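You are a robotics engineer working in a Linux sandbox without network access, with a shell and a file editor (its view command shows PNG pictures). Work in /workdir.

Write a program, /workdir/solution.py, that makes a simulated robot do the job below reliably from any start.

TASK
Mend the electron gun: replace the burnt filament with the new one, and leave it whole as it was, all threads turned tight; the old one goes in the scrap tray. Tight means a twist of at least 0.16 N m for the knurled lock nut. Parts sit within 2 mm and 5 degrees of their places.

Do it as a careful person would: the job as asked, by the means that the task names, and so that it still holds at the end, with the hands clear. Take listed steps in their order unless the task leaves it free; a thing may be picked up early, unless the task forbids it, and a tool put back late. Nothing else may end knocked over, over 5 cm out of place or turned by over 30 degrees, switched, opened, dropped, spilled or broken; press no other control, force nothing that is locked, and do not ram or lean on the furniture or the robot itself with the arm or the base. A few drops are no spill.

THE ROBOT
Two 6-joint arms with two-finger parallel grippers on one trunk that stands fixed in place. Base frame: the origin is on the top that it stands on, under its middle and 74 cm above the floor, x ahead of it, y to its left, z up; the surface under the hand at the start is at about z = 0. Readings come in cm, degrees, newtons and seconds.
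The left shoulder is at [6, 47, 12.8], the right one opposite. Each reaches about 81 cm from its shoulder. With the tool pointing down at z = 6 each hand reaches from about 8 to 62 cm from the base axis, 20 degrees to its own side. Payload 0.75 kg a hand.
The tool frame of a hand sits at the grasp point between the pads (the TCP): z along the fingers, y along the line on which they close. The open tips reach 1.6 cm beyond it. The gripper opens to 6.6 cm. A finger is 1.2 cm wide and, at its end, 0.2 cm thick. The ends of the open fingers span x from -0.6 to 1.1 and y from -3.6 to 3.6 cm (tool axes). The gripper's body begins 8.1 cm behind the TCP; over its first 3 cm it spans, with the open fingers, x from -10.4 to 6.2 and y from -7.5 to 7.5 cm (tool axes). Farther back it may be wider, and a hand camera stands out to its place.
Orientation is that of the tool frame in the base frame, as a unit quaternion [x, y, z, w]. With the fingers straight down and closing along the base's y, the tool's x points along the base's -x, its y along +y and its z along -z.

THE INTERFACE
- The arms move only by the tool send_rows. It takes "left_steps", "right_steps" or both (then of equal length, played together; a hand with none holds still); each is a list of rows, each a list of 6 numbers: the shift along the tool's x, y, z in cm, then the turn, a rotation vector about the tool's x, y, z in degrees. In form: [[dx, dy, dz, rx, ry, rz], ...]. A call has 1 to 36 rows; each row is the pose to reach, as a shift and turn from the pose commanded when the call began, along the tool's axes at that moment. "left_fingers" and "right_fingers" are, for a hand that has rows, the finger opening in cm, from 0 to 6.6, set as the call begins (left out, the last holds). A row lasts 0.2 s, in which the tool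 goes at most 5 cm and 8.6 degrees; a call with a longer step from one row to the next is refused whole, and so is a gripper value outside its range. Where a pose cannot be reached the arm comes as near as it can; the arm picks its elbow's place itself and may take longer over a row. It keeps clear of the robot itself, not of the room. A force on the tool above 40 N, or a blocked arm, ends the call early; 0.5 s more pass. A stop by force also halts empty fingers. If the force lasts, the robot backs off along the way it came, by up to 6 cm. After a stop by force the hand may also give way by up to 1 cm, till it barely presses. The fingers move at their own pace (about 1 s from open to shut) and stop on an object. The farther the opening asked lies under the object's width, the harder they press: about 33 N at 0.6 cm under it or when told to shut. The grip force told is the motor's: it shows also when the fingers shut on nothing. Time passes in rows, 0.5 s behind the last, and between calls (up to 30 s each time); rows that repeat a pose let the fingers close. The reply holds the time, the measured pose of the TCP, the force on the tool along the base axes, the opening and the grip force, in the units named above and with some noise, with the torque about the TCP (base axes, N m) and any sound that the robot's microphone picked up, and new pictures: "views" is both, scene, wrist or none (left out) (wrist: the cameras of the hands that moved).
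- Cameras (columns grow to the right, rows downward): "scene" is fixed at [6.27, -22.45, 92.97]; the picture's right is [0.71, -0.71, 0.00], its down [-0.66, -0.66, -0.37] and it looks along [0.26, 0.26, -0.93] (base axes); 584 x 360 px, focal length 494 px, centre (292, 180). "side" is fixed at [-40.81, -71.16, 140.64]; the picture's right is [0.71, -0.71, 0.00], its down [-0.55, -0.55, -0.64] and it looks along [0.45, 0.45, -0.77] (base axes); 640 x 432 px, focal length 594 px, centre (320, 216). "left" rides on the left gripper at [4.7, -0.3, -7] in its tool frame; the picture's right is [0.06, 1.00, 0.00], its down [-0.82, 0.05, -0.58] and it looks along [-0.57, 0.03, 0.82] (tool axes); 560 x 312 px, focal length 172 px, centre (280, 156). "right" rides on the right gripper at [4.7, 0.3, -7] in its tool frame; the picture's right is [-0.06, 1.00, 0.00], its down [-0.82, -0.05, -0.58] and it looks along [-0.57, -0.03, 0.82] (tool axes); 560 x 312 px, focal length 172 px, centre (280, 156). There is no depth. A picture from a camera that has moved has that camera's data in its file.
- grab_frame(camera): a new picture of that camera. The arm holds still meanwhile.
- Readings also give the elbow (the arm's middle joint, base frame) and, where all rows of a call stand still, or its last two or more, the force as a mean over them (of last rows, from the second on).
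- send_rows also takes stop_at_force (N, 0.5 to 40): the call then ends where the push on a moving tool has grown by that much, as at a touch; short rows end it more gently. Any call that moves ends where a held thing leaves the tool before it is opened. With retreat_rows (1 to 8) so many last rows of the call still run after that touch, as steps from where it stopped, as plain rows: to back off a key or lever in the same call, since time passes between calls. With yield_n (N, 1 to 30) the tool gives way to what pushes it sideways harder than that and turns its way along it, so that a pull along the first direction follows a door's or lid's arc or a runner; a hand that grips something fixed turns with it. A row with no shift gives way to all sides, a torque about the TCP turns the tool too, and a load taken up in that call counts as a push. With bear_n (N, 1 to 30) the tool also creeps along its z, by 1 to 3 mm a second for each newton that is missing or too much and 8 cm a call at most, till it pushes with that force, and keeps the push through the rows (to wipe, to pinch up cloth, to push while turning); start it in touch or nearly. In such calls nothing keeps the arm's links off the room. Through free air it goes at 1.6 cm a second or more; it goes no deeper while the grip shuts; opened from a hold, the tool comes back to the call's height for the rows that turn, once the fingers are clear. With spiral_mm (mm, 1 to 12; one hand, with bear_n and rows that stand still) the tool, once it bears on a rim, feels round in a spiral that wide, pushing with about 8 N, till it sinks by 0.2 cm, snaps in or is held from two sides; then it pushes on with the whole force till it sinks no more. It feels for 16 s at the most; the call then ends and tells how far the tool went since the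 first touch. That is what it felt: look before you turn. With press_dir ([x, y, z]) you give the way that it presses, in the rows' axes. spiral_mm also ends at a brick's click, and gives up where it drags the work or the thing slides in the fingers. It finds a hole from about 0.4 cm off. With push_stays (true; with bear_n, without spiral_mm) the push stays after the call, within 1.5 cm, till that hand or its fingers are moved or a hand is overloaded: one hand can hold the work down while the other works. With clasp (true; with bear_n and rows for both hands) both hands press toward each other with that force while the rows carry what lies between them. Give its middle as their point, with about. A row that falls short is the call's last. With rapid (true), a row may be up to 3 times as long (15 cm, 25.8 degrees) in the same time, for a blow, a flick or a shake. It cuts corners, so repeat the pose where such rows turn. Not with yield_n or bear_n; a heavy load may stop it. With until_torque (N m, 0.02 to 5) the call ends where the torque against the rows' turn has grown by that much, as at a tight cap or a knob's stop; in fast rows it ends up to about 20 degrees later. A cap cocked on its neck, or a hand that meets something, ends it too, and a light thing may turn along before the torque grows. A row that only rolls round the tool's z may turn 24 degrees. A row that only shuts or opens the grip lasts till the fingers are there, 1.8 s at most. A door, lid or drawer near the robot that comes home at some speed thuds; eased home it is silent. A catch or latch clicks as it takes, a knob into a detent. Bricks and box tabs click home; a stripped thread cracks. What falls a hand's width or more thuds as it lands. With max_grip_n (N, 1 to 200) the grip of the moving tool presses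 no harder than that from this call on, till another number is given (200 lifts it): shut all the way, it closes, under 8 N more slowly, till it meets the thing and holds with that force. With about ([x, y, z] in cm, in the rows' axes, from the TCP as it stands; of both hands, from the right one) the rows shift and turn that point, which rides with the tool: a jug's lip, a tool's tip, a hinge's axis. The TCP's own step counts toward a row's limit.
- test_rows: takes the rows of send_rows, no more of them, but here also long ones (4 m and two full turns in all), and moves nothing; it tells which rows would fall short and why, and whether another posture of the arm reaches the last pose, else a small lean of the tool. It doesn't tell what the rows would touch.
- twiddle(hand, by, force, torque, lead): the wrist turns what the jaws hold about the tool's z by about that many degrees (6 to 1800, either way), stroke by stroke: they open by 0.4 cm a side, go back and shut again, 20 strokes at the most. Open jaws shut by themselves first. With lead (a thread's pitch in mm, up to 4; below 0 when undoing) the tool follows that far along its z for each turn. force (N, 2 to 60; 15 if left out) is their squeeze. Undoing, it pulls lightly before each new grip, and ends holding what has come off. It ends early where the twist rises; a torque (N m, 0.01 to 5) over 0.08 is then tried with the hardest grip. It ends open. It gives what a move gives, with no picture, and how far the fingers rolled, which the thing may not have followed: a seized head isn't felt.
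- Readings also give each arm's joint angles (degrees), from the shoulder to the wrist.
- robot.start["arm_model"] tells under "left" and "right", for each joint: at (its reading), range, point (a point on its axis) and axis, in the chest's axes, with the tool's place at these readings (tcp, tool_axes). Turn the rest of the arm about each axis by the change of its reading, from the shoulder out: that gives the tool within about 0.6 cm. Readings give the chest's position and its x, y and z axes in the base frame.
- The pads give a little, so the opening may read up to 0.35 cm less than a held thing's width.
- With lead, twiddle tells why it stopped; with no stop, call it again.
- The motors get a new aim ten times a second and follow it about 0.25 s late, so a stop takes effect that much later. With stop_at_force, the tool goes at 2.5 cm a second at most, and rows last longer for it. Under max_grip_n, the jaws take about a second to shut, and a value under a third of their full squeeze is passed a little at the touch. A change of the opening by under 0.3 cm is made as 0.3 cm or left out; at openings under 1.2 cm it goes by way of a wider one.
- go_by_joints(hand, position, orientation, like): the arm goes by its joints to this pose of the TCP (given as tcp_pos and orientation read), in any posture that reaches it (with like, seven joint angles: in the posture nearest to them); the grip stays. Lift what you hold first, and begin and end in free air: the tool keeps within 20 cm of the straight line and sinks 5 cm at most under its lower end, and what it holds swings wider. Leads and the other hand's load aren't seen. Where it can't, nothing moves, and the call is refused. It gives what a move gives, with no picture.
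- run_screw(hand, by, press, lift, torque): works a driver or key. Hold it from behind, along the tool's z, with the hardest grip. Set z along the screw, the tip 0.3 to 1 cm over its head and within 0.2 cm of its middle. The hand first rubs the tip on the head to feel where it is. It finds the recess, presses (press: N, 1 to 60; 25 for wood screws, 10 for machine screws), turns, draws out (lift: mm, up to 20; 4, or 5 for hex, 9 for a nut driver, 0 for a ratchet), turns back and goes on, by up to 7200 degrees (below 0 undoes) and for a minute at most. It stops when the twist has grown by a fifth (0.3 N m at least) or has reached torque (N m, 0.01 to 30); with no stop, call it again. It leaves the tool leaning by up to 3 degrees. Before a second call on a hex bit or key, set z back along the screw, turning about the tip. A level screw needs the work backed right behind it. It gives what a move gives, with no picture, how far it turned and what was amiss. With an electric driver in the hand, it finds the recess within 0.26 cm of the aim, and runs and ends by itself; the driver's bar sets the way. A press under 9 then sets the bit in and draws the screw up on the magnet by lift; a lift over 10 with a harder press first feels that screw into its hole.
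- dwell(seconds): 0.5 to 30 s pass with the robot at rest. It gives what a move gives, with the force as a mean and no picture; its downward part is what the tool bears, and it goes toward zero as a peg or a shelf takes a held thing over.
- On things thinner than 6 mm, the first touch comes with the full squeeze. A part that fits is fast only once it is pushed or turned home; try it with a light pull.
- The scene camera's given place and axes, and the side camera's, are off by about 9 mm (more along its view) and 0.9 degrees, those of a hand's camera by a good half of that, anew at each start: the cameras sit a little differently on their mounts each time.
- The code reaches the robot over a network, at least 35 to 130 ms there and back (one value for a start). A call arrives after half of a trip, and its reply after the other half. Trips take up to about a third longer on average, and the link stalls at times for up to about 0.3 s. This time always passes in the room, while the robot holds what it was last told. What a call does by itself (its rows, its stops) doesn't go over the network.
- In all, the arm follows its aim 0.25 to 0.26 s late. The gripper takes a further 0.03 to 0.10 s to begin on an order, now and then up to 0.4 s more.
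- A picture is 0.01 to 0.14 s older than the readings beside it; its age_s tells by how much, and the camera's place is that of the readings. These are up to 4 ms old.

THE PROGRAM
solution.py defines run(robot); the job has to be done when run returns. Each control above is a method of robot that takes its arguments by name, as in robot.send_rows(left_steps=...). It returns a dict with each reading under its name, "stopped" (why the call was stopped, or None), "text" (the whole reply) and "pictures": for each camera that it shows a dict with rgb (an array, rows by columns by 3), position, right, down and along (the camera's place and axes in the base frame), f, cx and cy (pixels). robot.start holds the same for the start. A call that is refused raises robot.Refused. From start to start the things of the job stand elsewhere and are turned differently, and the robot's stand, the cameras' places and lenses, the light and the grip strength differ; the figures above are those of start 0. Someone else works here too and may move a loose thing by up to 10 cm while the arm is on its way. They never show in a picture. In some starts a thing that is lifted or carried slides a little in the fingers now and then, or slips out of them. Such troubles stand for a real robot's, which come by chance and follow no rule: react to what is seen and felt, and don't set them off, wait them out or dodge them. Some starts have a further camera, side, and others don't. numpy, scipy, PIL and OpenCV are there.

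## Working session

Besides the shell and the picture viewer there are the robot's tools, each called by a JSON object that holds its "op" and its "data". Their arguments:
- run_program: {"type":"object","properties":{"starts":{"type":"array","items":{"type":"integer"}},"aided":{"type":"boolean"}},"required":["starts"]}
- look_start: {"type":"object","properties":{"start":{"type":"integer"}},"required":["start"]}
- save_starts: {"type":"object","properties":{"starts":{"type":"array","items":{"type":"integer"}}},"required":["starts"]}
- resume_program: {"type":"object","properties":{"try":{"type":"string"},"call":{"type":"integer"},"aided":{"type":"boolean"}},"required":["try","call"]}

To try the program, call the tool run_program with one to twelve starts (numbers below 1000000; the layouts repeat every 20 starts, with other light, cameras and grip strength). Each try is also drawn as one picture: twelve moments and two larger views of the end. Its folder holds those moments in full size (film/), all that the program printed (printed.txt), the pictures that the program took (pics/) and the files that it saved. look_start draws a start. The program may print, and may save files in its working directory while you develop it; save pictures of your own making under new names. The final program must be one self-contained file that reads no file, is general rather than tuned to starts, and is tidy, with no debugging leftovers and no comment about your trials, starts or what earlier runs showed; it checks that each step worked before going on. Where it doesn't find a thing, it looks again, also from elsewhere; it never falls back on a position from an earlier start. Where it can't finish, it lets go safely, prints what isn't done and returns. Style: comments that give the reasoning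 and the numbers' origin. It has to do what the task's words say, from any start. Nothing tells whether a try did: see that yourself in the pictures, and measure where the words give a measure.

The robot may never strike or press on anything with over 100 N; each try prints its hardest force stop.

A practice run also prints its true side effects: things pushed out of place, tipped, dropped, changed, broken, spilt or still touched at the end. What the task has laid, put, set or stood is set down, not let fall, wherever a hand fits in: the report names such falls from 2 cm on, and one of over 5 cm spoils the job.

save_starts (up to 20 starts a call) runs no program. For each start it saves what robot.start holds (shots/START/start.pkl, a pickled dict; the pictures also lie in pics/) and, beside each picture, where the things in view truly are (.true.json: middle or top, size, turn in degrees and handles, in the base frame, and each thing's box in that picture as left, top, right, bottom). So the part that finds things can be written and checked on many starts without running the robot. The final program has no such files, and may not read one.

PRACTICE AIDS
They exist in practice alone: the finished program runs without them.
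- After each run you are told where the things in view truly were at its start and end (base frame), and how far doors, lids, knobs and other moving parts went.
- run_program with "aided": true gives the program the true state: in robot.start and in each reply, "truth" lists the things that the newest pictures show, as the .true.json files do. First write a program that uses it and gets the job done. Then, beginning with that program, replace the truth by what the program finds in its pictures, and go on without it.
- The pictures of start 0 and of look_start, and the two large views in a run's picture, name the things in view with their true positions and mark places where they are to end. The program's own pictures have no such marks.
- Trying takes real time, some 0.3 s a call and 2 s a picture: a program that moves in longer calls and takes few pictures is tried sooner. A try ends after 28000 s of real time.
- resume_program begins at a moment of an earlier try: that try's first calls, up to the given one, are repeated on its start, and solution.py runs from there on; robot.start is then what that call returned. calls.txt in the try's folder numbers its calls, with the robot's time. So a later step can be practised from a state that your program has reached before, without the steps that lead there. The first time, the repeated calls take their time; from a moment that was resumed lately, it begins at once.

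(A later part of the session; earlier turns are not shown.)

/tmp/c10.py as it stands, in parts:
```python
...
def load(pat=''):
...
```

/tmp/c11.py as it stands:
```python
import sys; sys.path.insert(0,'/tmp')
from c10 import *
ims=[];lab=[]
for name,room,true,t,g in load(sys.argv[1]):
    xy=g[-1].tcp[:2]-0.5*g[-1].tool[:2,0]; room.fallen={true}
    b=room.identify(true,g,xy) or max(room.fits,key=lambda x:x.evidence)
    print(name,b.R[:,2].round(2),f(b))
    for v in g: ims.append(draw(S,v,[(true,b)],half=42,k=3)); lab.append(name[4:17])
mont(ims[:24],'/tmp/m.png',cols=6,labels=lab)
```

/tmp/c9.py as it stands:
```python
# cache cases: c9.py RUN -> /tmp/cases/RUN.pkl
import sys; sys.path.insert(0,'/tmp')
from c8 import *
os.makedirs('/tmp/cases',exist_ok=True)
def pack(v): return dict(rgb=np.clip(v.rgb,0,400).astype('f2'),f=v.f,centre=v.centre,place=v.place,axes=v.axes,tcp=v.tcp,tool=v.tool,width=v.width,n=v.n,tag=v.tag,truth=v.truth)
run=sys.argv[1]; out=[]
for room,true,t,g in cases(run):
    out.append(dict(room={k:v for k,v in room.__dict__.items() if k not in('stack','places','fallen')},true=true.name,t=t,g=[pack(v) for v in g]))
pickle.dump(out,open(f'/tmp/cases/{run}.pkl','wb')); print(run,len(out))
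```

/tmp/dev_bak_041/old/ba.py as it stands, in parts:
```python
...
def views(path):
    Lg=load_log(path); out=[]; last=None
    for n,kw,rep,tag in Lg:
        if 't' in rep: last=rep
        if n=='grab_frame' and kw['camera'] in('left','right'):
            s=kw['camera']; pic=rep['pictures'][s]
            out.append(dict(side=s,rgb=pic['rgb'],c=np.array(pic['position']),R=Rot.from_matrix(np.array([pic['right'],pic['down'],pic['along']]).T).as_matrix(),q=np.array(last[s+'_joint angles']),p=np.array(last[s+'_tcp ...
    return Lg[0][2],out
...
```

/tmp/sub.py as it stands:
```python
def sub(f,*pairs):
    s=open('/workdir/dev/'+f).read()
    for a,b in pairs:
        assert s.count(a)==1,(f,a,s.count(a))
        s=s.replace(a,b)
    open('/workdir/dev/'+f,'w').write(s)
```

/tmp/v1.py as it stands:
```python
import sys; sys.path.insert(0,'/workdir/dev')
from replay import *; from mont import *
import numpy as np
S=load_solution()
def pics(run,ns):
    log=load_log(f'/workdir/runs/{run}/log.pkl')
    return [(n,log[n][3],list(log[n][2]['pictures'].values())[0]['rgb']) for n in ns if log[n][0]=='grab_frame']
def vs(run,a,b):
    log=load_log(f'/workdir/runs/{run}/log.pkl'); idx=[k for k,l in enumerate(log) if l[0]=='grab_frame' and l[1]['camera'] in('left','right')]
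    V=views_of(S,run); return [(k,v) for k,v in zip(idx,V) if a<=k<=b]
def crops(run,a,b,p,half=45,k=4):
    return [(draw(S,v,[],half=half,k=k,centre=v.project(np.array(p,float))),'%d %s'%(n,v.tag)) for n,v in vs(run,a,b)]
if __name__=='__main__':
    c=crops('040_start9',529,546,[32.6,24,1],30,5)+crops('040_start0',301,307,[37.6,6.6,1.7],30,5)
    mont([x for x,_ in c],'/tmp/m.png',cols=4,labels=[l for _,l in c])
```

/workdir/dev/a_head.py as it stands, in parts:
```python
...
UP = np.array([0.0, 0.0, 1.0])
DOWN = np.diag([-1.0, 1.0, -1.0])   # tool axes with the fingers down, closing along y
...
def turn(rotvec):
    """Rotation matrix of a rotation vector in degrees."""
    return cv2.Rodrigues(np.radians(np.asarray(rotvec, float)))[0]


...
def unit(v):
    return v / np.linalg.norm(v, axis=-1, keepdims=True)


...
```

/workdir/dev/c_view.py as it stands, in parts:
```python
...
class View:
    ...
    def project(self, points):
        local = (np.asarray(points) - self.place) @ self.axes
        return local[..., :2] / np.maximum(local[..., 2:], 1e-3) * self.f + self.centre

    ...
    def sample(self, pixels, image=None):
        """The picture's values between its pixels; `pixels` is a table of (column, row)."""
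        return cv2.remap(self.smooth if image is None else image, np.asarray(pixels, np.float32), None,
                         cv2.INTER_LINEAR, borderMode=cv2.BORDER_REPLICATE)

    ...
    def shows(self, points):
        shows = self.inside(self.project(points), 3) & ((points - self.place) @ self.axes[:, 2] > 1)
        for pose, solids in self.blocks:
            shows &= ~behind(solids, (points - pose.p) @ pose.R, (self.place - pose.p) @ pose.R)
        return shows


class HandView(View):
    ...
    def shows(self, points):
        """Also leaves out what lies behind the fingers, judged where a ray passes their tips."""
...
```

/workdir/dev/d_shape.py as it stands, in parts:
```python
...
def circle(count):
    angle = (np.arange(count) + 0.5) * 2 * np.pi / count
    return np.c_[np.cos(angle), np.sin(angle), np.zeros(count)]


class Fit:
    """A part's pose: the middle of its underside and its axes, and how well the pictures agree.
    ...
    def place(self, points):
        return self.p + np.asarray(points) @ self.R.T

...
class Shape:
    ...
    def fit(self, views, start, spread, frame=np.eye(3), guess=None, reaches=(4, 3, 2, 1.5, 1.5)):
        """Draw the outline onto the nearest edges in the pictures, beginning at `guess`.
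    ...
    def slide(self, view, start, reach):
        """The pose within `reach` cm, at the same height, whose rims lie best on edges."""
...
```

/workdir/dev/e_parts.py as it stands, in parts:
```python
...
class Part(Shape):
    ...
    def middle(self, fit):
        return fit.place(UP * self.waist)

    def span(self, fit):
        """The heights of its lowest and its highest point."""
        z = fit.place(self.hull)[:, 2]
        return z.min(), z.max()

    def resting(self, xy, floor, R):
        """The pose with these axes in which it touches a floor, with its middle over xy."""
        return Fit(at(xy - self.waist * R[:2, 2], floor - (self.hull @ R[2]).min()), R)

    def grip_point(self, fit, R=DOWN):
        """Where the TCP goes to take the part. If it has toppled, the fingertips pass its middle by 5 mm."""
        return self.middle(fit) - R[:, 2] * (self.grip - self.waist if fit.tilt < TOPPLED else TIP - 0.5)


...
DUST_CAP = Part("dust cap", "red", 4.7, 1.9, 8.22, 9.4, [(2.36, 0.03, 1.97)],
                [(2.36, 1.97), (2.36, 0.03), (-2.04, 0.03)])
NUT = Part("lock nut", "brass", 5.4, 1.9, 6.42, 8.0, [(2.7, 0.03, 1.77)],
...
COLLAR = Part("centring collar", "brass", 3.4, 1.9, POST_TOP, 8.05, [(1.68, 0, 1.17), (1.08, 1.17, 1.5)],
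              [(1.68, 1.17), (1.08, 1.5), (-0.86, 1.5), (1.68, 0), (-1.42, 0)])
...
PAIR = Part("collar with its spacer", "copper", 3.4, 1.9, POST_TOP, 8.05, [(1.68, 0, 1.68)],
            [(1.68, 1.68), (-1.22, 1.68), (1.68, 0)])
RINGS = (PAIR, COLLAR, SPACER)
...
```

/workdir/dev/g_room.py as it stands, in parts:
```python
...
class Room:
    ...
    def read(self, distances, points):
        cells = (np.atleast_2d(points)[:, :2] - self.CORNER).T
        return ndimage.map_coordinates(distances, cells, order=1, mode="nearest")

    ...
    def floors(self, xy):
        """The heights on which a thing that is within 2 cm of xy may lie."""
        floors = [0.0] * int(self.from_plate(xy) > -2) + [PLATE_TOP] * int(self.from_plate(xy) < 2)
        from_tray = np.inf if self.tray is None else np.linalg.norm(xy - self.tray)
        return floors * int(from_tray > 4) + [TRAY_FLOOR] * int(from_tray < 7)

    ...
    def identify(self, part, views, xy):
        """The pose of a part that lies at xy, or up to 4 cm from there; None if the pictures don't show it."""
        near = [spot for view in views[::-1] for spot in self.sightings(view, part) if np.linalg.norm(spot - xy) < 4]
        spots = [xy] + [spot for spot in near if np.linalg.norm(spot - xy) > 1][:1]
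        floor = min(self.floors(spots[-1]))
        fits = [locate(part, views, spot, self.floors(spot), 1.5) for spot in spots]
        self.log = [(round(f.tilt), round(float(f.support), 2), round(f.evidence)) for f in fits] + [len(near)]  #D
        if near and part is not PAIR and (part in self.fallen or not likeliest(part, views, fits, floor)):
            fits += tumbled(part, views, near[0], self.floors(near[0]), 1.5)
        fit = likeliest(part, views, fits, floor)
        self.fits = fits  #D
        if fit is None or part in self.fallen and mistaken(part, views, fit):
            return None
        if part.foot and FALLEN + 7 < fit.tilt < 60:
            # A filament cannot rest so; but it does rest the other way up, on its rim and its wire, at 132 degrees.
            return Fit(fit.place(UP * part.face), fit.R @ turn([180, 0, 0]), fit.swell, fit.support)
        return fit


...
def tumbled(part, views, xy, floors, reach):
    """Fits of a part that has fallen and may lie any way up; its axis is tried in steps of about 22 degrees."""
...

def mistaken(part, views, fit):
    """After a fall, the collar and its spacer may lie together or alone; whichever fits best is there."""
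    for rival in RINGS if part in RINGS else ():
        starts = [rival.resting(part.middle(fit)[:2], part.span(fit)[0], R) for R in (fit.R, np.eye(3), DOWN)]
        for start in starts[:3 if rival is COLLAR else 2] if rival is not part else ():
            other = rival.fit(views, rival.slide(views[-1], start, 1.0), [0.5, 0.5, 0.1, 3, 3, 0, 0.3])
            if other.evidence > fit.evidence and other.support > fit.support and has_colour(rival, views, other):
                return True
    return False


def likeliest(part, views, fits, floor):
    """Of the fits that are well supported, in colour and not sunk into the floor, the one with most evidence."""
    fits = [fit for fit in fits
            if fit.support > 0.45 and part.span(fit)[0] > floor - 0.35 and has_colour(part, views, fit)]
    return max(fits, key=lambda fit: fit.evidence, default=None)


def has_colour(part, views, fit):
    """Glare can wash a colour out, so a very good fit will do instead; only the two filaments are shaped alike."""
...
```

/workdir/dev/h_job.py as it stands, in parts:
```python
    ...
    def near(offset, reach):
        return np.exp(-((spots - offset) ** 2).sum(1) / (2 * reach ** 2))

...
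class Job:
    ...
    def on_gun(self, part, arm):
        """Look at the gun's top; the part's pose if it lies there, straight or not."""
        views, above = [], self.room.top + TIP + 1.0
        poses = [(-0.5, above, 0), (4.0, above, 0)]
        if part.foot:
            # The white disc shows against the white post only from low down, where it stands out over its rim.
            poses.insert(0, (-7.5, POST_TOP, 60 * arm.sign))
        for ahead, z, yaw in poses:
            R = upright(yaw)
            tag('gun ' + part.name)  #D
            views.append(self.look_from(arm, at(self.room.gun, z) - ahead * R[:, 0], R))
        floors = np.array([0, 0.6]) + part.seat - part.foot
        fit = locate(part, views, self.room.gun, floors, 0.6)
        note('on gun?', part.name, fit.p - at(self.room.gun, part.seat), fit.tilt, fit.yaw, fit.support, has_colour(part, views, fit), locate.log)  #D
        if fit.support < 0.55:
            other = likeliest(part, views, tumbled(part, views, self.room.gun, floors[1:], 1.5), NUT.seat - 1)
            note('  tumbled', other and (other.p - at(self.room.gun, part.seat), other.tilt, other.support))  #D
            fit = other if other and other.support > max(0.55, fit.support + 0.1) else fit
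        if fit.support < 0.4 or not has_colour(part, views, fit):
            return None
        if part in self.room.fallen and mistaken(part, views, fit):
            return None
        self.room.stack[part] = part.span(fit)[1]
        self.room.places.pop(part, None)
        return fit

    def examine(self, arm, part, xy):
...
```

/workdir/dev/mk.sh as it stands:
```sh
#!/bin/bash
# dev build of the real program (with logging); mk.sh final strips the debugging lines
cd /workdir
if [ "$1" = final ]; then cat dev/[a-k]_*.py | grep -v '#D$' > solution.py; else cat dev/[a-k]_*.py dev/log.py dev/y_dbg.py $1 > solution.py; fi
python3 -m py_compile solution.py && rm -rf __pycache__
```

View /tmp/m.png

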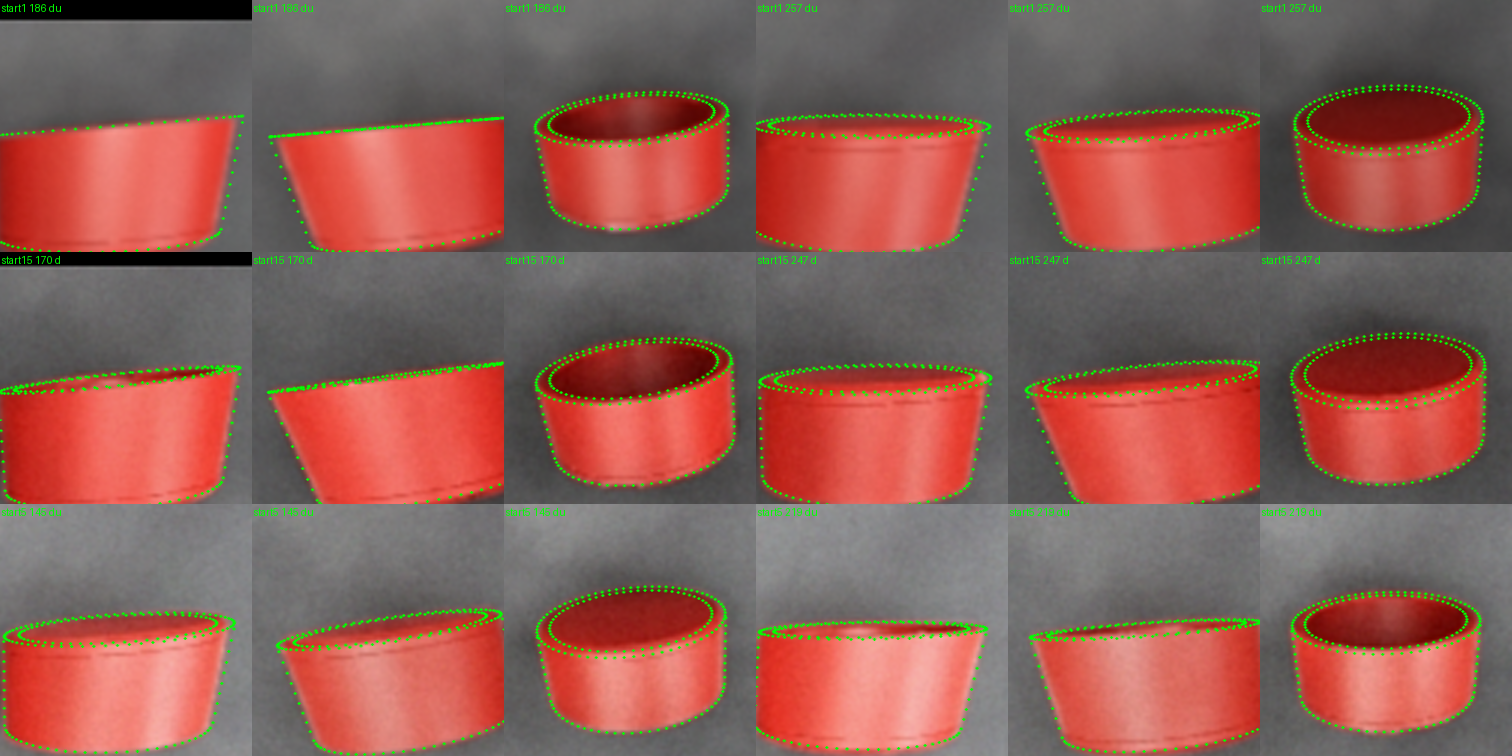

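```bash
cd /workdir; timeout 200 python3 /tmp/c11.py 'dust cap t180|start5 (256|111) '
```

```text
041_start1 134 dust cap t180 [ 0.02  0.   -1.  ] t178 s0.80 e182
041_start1 292 dust cap t180 [ 0.03 -0.   -1.  ] t178 s0.77 e165
041_start15 131 dust cap t180 [ 0.    0.01 -1.  ] t179 s0.78 e170
041_start15 285 dust cap t180 [ 0.01  0.   -1.  ] t179 s0.84 e165
041_start5 111 dust cap t0 [-0.01 -0.05  1.  ] t3 s0.88 e122
041_start5 183 dust cap t180 [ 0.02  0.   -1.  ] t178 s0.79 e174
041_start5 256 dust cap t0 [0.04 0.04 1.  ] t3 s0.85 e93
041_start5 330 dust cap t180 [ 0.01 -0.   -1.  ] t179 s0.77 e161
```

View /tmp/m.png

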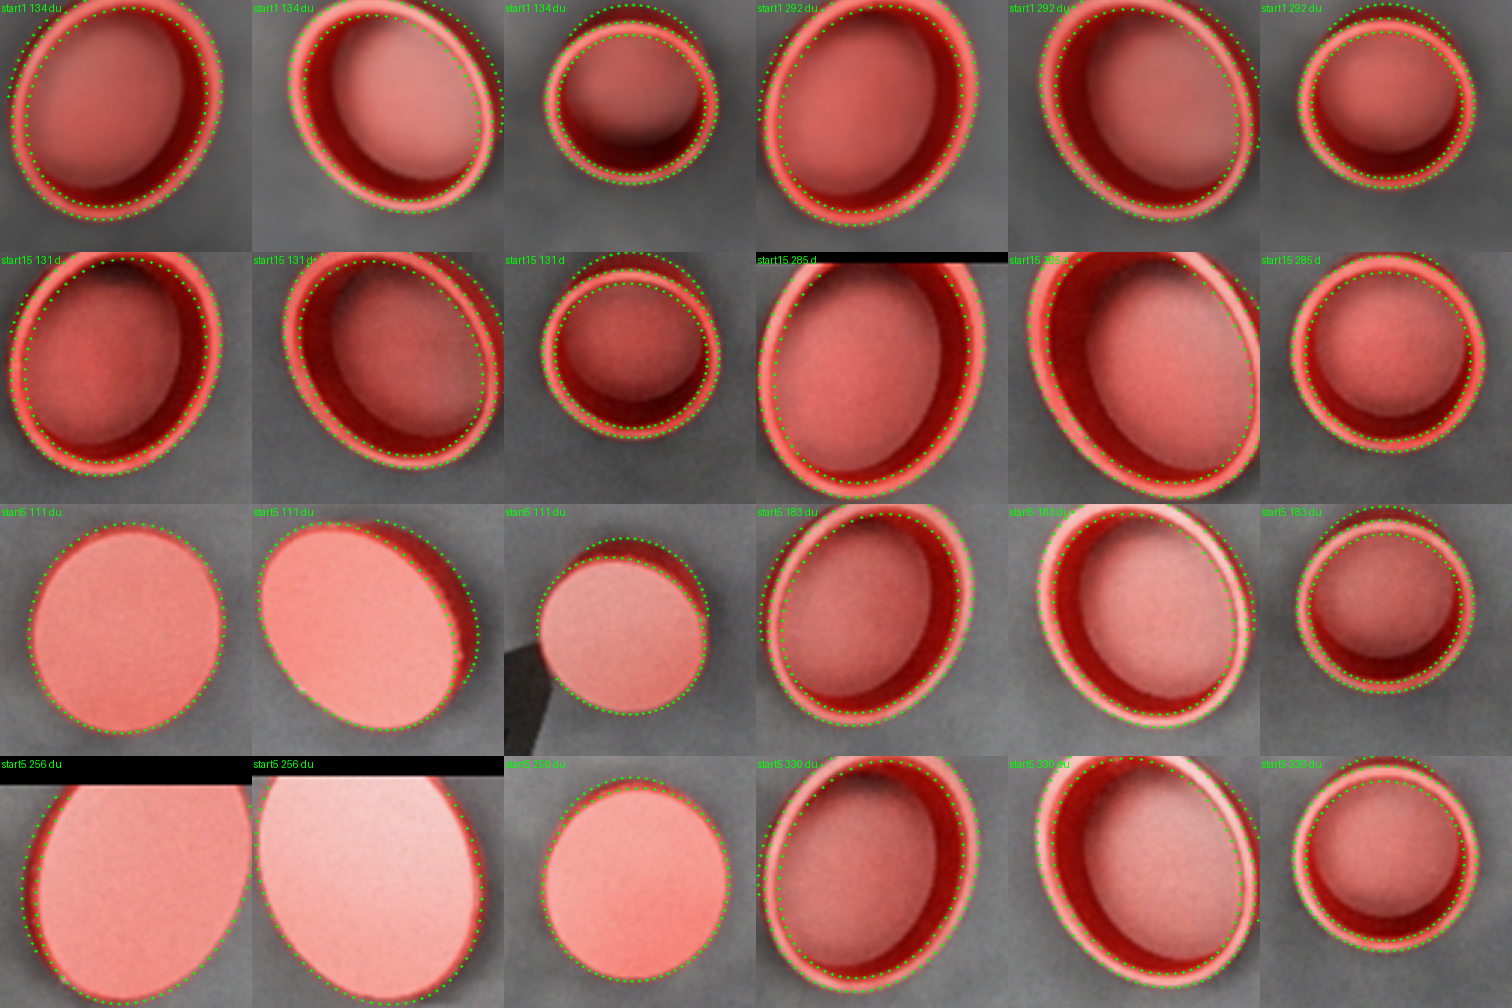

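```bash
cd /workdir; cat > /tmp/c12.py <<'E'
import sys; sys.path.insert(0,'/tmp')
from c10 import *
for name,room,true,t,g in load('dust cap'):
    xy=g[-1].tcp[:2]-0.5*g[-1].tool[:2,0]; room.fallen={true}
    b=room.identify(true,g,xy); out=[]
    for v in g:
        facing=S.unit(v.place-true.middle(b))@b.R[:,2]; z=true.face*(facing>0)
        pts=b.place(np.vstack([S.circle(24)*r for r in (0.6,1.2,1.7)])+S.UP*z)
        facing=S.unit(v.place-b.place(S.UP*z))@b.R[:,2]*np.sign(facing)
        pts=pts[v.shows(pts)]; grey=v.sample(v.project(pts)[None]).mean(2)[0]
        lo,hi=np.percentile(grey,[5,95]); out.append('%.2f %s %d: %.2f'%(facing,'top' if z else 'und',len(pts),hi/lo))
    print(name[4:],' | '.join(out))
E
timeout 300 python3 /tmp/c12.py
```

```text
start6 1219 dust cap t0 0.94 top 72: 1.14 | 0.93 top 72: 1.08 | 0.91 top 72: 1.24
start1 134 dust cap t180 0.96 und 72: 3.60 | 0.93 und 72: 3.58 | 0.92 und 72: 5.45
start1 186 dust cap t87 -0.00 und 72: 1.24 | -0.00 und 72: 1.19 | 0.25 und 72: 2.38
start1 221 dust cap t0 0.96 top 72: 1.07 | 0.93 top 72: 1.06 | 0.92 top 72: 1.20
start1 257 dust cap t90 0.08 und 72: 1.26 | 0.11 und 72: 1.36 | 0.34 und 72: 1.30
start1 292 dust cap t180 0.96 und 72: 3.16 | 0.94 und 72: 3.30 | 0.94 und 72: 4.11
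start1 374 dust cap t0 0.96 top 72: 1.08 | 0.94 top 72: 1.05 | 0.92 top 72: 1.23
start12 120 dust cap t0 0.98 top 72: 1.08 | 0.92 top 72: 1.05 | 0.93 top 72: 1.16
start15 131 dust cap t180 0.97 und 72: 3.39 | 0.93 und 72: 2.96 | 0.92 und 72: 3.95
start15 170 dust cap t90 0.04 und 72: 1.67 | 0.01 und 72: 1.23 | 0.29 und 72: 2.13
start15 208 dust cap t0 0.97 top 72: 1.08 | 0.94 top 72: 1.11 | 0.94 top 72: 1.17
start15 247 dust cap t90 0.11 und 72: 1.34 | 0.10 und 72: 1.26 | 0.36 und 72: 1.27
start15 285 dust cap t180 0.97 und 70: 3.43 | 0.94 und 72: 3.66 | 0.96 und 72: 3.40
start15 364 dust cap t0 0.96 top 72: 1.06 | 0.94 top 72: 1.10 | 0.94 top 72: 1.15
start5 111 dust cap t0 0.98 top 72: 1.09 | 0.86 top 72: 1.06 | 0.89 top 72: 1.17
start5 145 dust cap t90 0.12 und 72: 1.29 | 0.09 und 72: 1.29 | 0.34 und 72: 1.29
start5 183 dust cap t180 0.96 und 72: 2.94 | 0.96 und 72: 3.06 | 0.94 und 72: 3.66
start5 219 dust cap t90 0.06 und 72: 1.82 | 0.05 und 72: 1.54 | 0.31 und 72: 2.23
start5 256 dust cap t0 0.94 top 69: 1.06 | 0.98 top 70: 1.12 | 0.95 top 72: 1.12
start5 330 dust cap t180 0.97 und 72: 3.01 | 0.95 und 72: 3.26 | 0.96 und 72: 3.48
```

```bash
cd /workdir; cat > /tmp/p1.py <<'E'
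import sys; sys.path.insert(0,'/tmp')
from sub import sub
sub('e_parts.py',
('''    def grip_point(self''','''    def turned_over(self, fit):
        return Fit(fit.place(UP * self.face), fit.R @ turn([180, 0, 0]), fit.swell, fit.support)

    def grip_point(self'''),
('(-2.04, 0.03)','(-2.0, 0.03)'))
sub('g_room.py',
('''        if near and part is not PAIR and (part in self.fallen or not likeliest(part, views, fits, floor)):
            fits += tumbled(part, views, near[0], self.floors(near[0]), 1.5)
''','''        if part is not PAIR and (part in self.fallen or near and not likeliest(part, views, fits, floor)):
            fits += tumbled(part, views, (near or spots)[0], self.floors(spots[-1]), 1.5)
'''),
('''            return Fit(fit.place(UP * part.face), fit.R @ turn([180, 0, 0]), fit.swell, fit.support)
        return fit
''','''            return part.turned_over(fit)
        return right_end(part, views, fit)
'''),
('''        starts = [rival.resting(part.middle(fit)[:2], part.span(fit)[0], R) for R in (fit.R, np.eye(3), DOWN)]
        for start in starts[:3 if rival is COLLAR else 2] if rival is not part else ():
            other''','''        starts = []
        for R in (fit.R, np.eye(3), DOWN)[:3 if rival is COLLAR else 2] if rival is not part else ():
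            level = rival.resting(part.middle(fit)[:2], part.span(fit)[0], R)       # with the same foot, or top
            starts += [level, Fit(level.p + UP * (part.span(fit)[1] - rival.span(level)[1]), R)]
        for start in starts:
            other'''),
('''def likeliest(''','''def right_end(part, views, fit):
    """The dust cap's outline is the same on its head. But its top is evenly lit, and its inside is not."""
    if part is not DUST_CAP:
        return fit
    facing = [unit(view.place - part.middle(fit)) @ fit.R[:, 2] for view in views]
    front = np.argmax(np.abs(facing))
    view, top = views[front], facing[front] > 0
    points = fit.place(np.vstack([circle(24) * radius for radius in (0.6, 1.2, 1.7)]) + UP * part.face * top)
    points = points[view.shows(points)]
    if len(points) < 30:
        return fit
    dark, bright = np.percentile(view.sample(view.project(points)[None]).mean(2), [5, 95])
    return part.turned_over(fit) if (bright > 1.7 * dark) == top else fit     # 1.4 times at most, against 2 at least


def likeliest('''))
sub('h_job.py',
('''        self.room.stack[part] = part.span(fit)[1]
        self.room.places.pop(part, None)
        return fit
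''','''        self.room.stack[part] = part.span(fit)[1]
        self.room.places.pop(part, None)
        return right_end(part, views, fit) if part in self.room.fallen else fit
'''))
E
python3 /tmp/p1.py; dev/mk.sh; timeout 400 python3 /tmp/c10.py 'dust|collar|spacer' | cut -c1-110;  timeout 100 python3 /tmp/c11.py 'dust cap t(87|90)'
```

```text
   start6 733 collar with its spacer t0 as  3 | t0 s0.94 e177 | 2nd None | best t0 s0.94 e177 0s
!! start6 755 collar with its spacer t0 as  3 | None | 2nd None | best t0 s0.85 e147 0s
!! start6 755 collar with its spacer t0 as copper s 3 | t4 s0.87 e152 | 2nd None | best t4 s0.87 e152 1s
   start6 1219 dust cap t0 as  3 | t0 s0.84 e118 | 2nd t177 s0.50 e47 | best t0 s0.84 e118 1s
   start1 134 dust cap t180 as  3 | t178 s0.76 e159 | 2nd t1 s0.99 e156 | best t178 s0.76 e159 1s
   start1 186 dust cap t87 as  3 | t88 s0.70 e162 | 2nd t89 s0.65 e91 | best t88 s0.70 e162 1s
   start1 221 dust cap t0 as  3 | t1 s0.84 e112 | 2nd t169 s0.52 e55 | best t1 s0.84 e112 1s
   start1 257 dust cap t90 as  3 | t87 s0.59 e0 | 2nd t92 s0.59 e104 | best t92 s0.59 e104 1s
   start1 292 dust cap t180 as  3 | t178 s0.75 e154 | 2nd t0 s0.92 e137 | best t178 s0.75 e154 1s
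   start1 374 dust cap t0 as  3 | t0 s0.89 e129 | 2nd t170 s0.54 e63 | best t0 s0.89 e129 2s
   start12 120 dust cap t0 as  3 | t2 s0.91 e131 | 2nd t168 s0.53 e58 | best t2 s0.91 e131 1s
   start12 551 copper spacer t180 as  3 | t0 s0.85 e148 | 2nd None | best t0 s0.85 e148 1s
   start12 557 centring collar t180 as  3 | t175 s0.79 e134 | 2nd t0 s0.53 e55 | best t175 s0.79 e134 1s
   start15 131 dust cap t180 as  3 | t179 s0.75 e154 | 2nd t0 s0.97 e150 | best t179 s0.75 e154 1s
   start15 170 dust cap t90 as  3 | t90 s0.64 e130 | 2nd t90 s0.70 e108 | best t90 s0.64 e130 1s
   start15 208 dust cap t0 as  3 | t1 s0.87 e117 | 2nd t167 s0.49 e39 | best t1 s0.87 e117 1s
   start15 247 dust cap t90 as  3 | t87 s0.65 e0 | 2nd t92 s0.65 e138 | best t92 s0.65 e138 1s
   start15 285 dust cap t180 as  3 | t179 s0.79 e144 | 2nd t0 s0.99 e122 | best t179 s0.79 e144 1s
   start15 364 dust cap t0 as  3 | t0 s0.90 e128 | 2nd t169 s0.49 e38 | best t0 s0.90 e128 1s
   start5 111 dust cap t0 as  3 | t3 s0.88 e122 | 2nd t176 s0.48 e34 | best t3 s0.88 e122 1s
   start5 145 dust cap t90 as  3 | t88 s0.68 e0 | 2nd t91 s0.68 e152 | best t91 s0.68 e152 1s
   start5 183 dust cap t180 as  3 | t178 s0.77 e163 | 2nd t0 s0.99 e154 | best t178 s0.77 e163 2s
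   start5 219 dust cap t90 as  3 | t90 s0.67 e150 | 2nd t89 s0.70 e107 | best t90 s0.67 e150 1s
   start5 256 dust cap t0 as  3 | t3 s0.85 e93 | 2nd t173 s0.53 e46 | best t3 s0.85 e93 2s
   start5 330 dust cap t180 as  3 | t179 s0.75 e148 | 2nd t7 s0.71 e73 | best t179 s0.75 e148 2s
041_start1 186 dust cap t87 [1.   0.01 0.03] t88 s0.70 e162
041_start1 257 dust cap t90 [-1.    0.04  0.04] t87 s0.59 e0
041_start15 170 dust cap t90 [ 1.    0.04 -0.  ] t90 s0.64 e130
041_start15 247 dust cap t90 [-1.    0.02  0.04] t87 s0.65 e0
041_start5 145 dust cap t90 [-1.   -0.03  0.03] t88 s0.68 e0
041_start5 219 dust cap t90 [ 1.   -0.02 -0.01] t90 s0.67 e150
```

```bash
cd /workdir; cat > /tmp/p1.py <<'E'
import sys,re; sys.path.insert(0,'/tmp')
from sub import sub
sub('e_parts.py',('(-2.0, 0.03)','(-2.05, 0.03)'))
s=open('/workdir/dev/g_room.py').read()
a=s.index('def mistaken'); b=s.index('def right_end')
s=s[:a]+'''def mistaken(part, views, fit):
    """After a fall, the collar and its spacer may lie together or alone; whichever fits best is there."""
    if part not in RINGS:
        return False
    low, high = part.span(fit)
    for rival, R in [*itertools.product(RINGS, (fit.R, np.eye(3))), (COLLAR, DOWN)]:
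        # A flat ring also fits on the top of a higher one.
        for floor in {low, min(low, high - np.ptp(rival.hull @ R[2]))} if rival is not part else ():
            start = rival.slide(views[-1], rival.resting(part.middle(fit)[:2], floor, R), 1.0)
            other = rival.fit(views, start, [0.5, 0.5, 0.1, 3, 3, 0, 0.3])
            lead = 1.0 if floor > low - 0.5 else 0.9
            if (other.evidence > lead * fit.evidence and other.support > lead * fit.support
                    and has_colour(rival, views, other)):
                return True
    return False


'''+s[b:]
open('/workdir/dev/g_room.py','w').write(s)
E
python3 /tmp/p1.py; dev/mk.sh; timeout 400 python3 /tmp/c10.py 'collar|spacer|cap t180' | cut -c1-110
```

```text
   start6 733 collar with its spacer t0 as  3 | t0 s0.94 e177 | 2nd None | best t0 s0.94 e177 0s
   start6 755 collar with its spacer t0 as  3 | t0 s0.85 e147 | 2nd None | best t0 s0.85 e147 0s
   start1 134 dust cap t180 as  3 | t178 s0.80 e182 | 2nd t1 s0.99 e156 | best t178 s0.80 e182 1s
   start1 292 dust cap t180 as  3 | t178 s0.76 e161 | 2nd t0 s0.92 e137 | best t178 s0.76 e161 1s
   start12 364 grid cap t180 as  3 | t175 s0.79 e139 | 2nd t23 s0.54 e43 | best t175 s0.79 e139 2s
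   start12 414 grid cap t180 as  3 | t175 s0.75 e142 | 2nd t24 s0.64 e79 | best t175 s0.75 e142 2s
!! start12 551 copper spacer t180 as  3 | None | 2nd None | best t0 s0.85 e148 1s
   start12 557 centring collar t180 as  3 | t175 s0.79 e134 | 2nd t0 s0.53 e55 | best t175 s0.79 e134 1s
   start15 131 dust cap t180 as  3 | t179 s0.78 e172 | 2nd t0 s0.97 e150 | best t179 s0.78 e172 1s
   start15 285 dust cap t180 as  3 | t179 s0.82 e157 | 2nd t0 s1.00 e124 | best t179 s0.82 e157 1s
   start5 183 dust cap t180 as  3 | t178 s0.76 e160 | 2nd t0 s0.99 e154 | best t178 s0.76 e160 1s
   start5 330 dust cap t180 as  3 | t178 s0.68 e116 | 2nd t5 s0.75 e79 | best t178 s0.68 e116 1s
```

```bash
cd /workdir; cat > /tmp/p1.py <<'E'
import sys,re; sys.path.insert(0,'/tmp')
from sub import sub
s=open('/workdir/dev/g_room.py').read()
a=s.index('def mistaken'); b=s.index('def right_end')
s=s[:a]+'''def mistaken(part, views, fit, floor):
    """After a fall, the collar and its spacer may lie together or alone; whichever fits best is there."""
    if part not in RINGS:
        return False
    # A flat ring also fits on the top of a higher one, so what stands on the floor is preferred to what floats.
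    low = part.span(fit)[0]
    footings = [(low, 1.0)] + [(floor, 0.9)] * int(low > floor + 0.5)
    for rival, R in [*itertools.product(RINGS, (fit.R, np.eye(3))), (COLLAR, DOWN)]:
        for z, share in footings if rival is not part else ():
            start = rival.slide(views[-1], rival.resting(part.middle(fit)[:2], z, R), 1.0)
            other = rival.fit(views, start, [0.5, 0.5, 0.1, 3, 3, 0, 0.3])
            if (other.evidence > share * fit.evidence and other.support > share * fit.support
                    and has_colour(rival, views, other)):
                return True
    return False


'''+s[b:]
open('/workdir/dev/g_room.py','w').write(s)
sub('g_room.py',('mistaken(part, views, fit):\n            return None','mistaken(part, views, fit, floor):\n            return None'))
sub('h_job.py',('mistaken(part, views, fit):','mistaken(part, views, fit, part.seat):'))
E
python3 /tmp/p1.py; dev/mk.sh; timeout 400 python3 /tmp/c10.py 'collar|spacer' | cut -c1-110
```

```text
   start6 733 collar with its spacer t0 as  3 | t0 s0.94 e177 | 2nd None | best t0 s0.94 e177 0s
   start6 755 collar with its spacer t0 as  3 | t0 s0.85 e147 | 2nd None | best t0 s0.85 e147 0s
   start12 551 copper spacer t180 as  3 | t0 s0.85 e148 | 2nd None | best t0 s0.85 e148 1s
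   start12 557 centring collar t180 as  3 | t175 s0.79 e134 | 2nd t0 s0.53 e55 | best t175 s0.79 e134 2s
```

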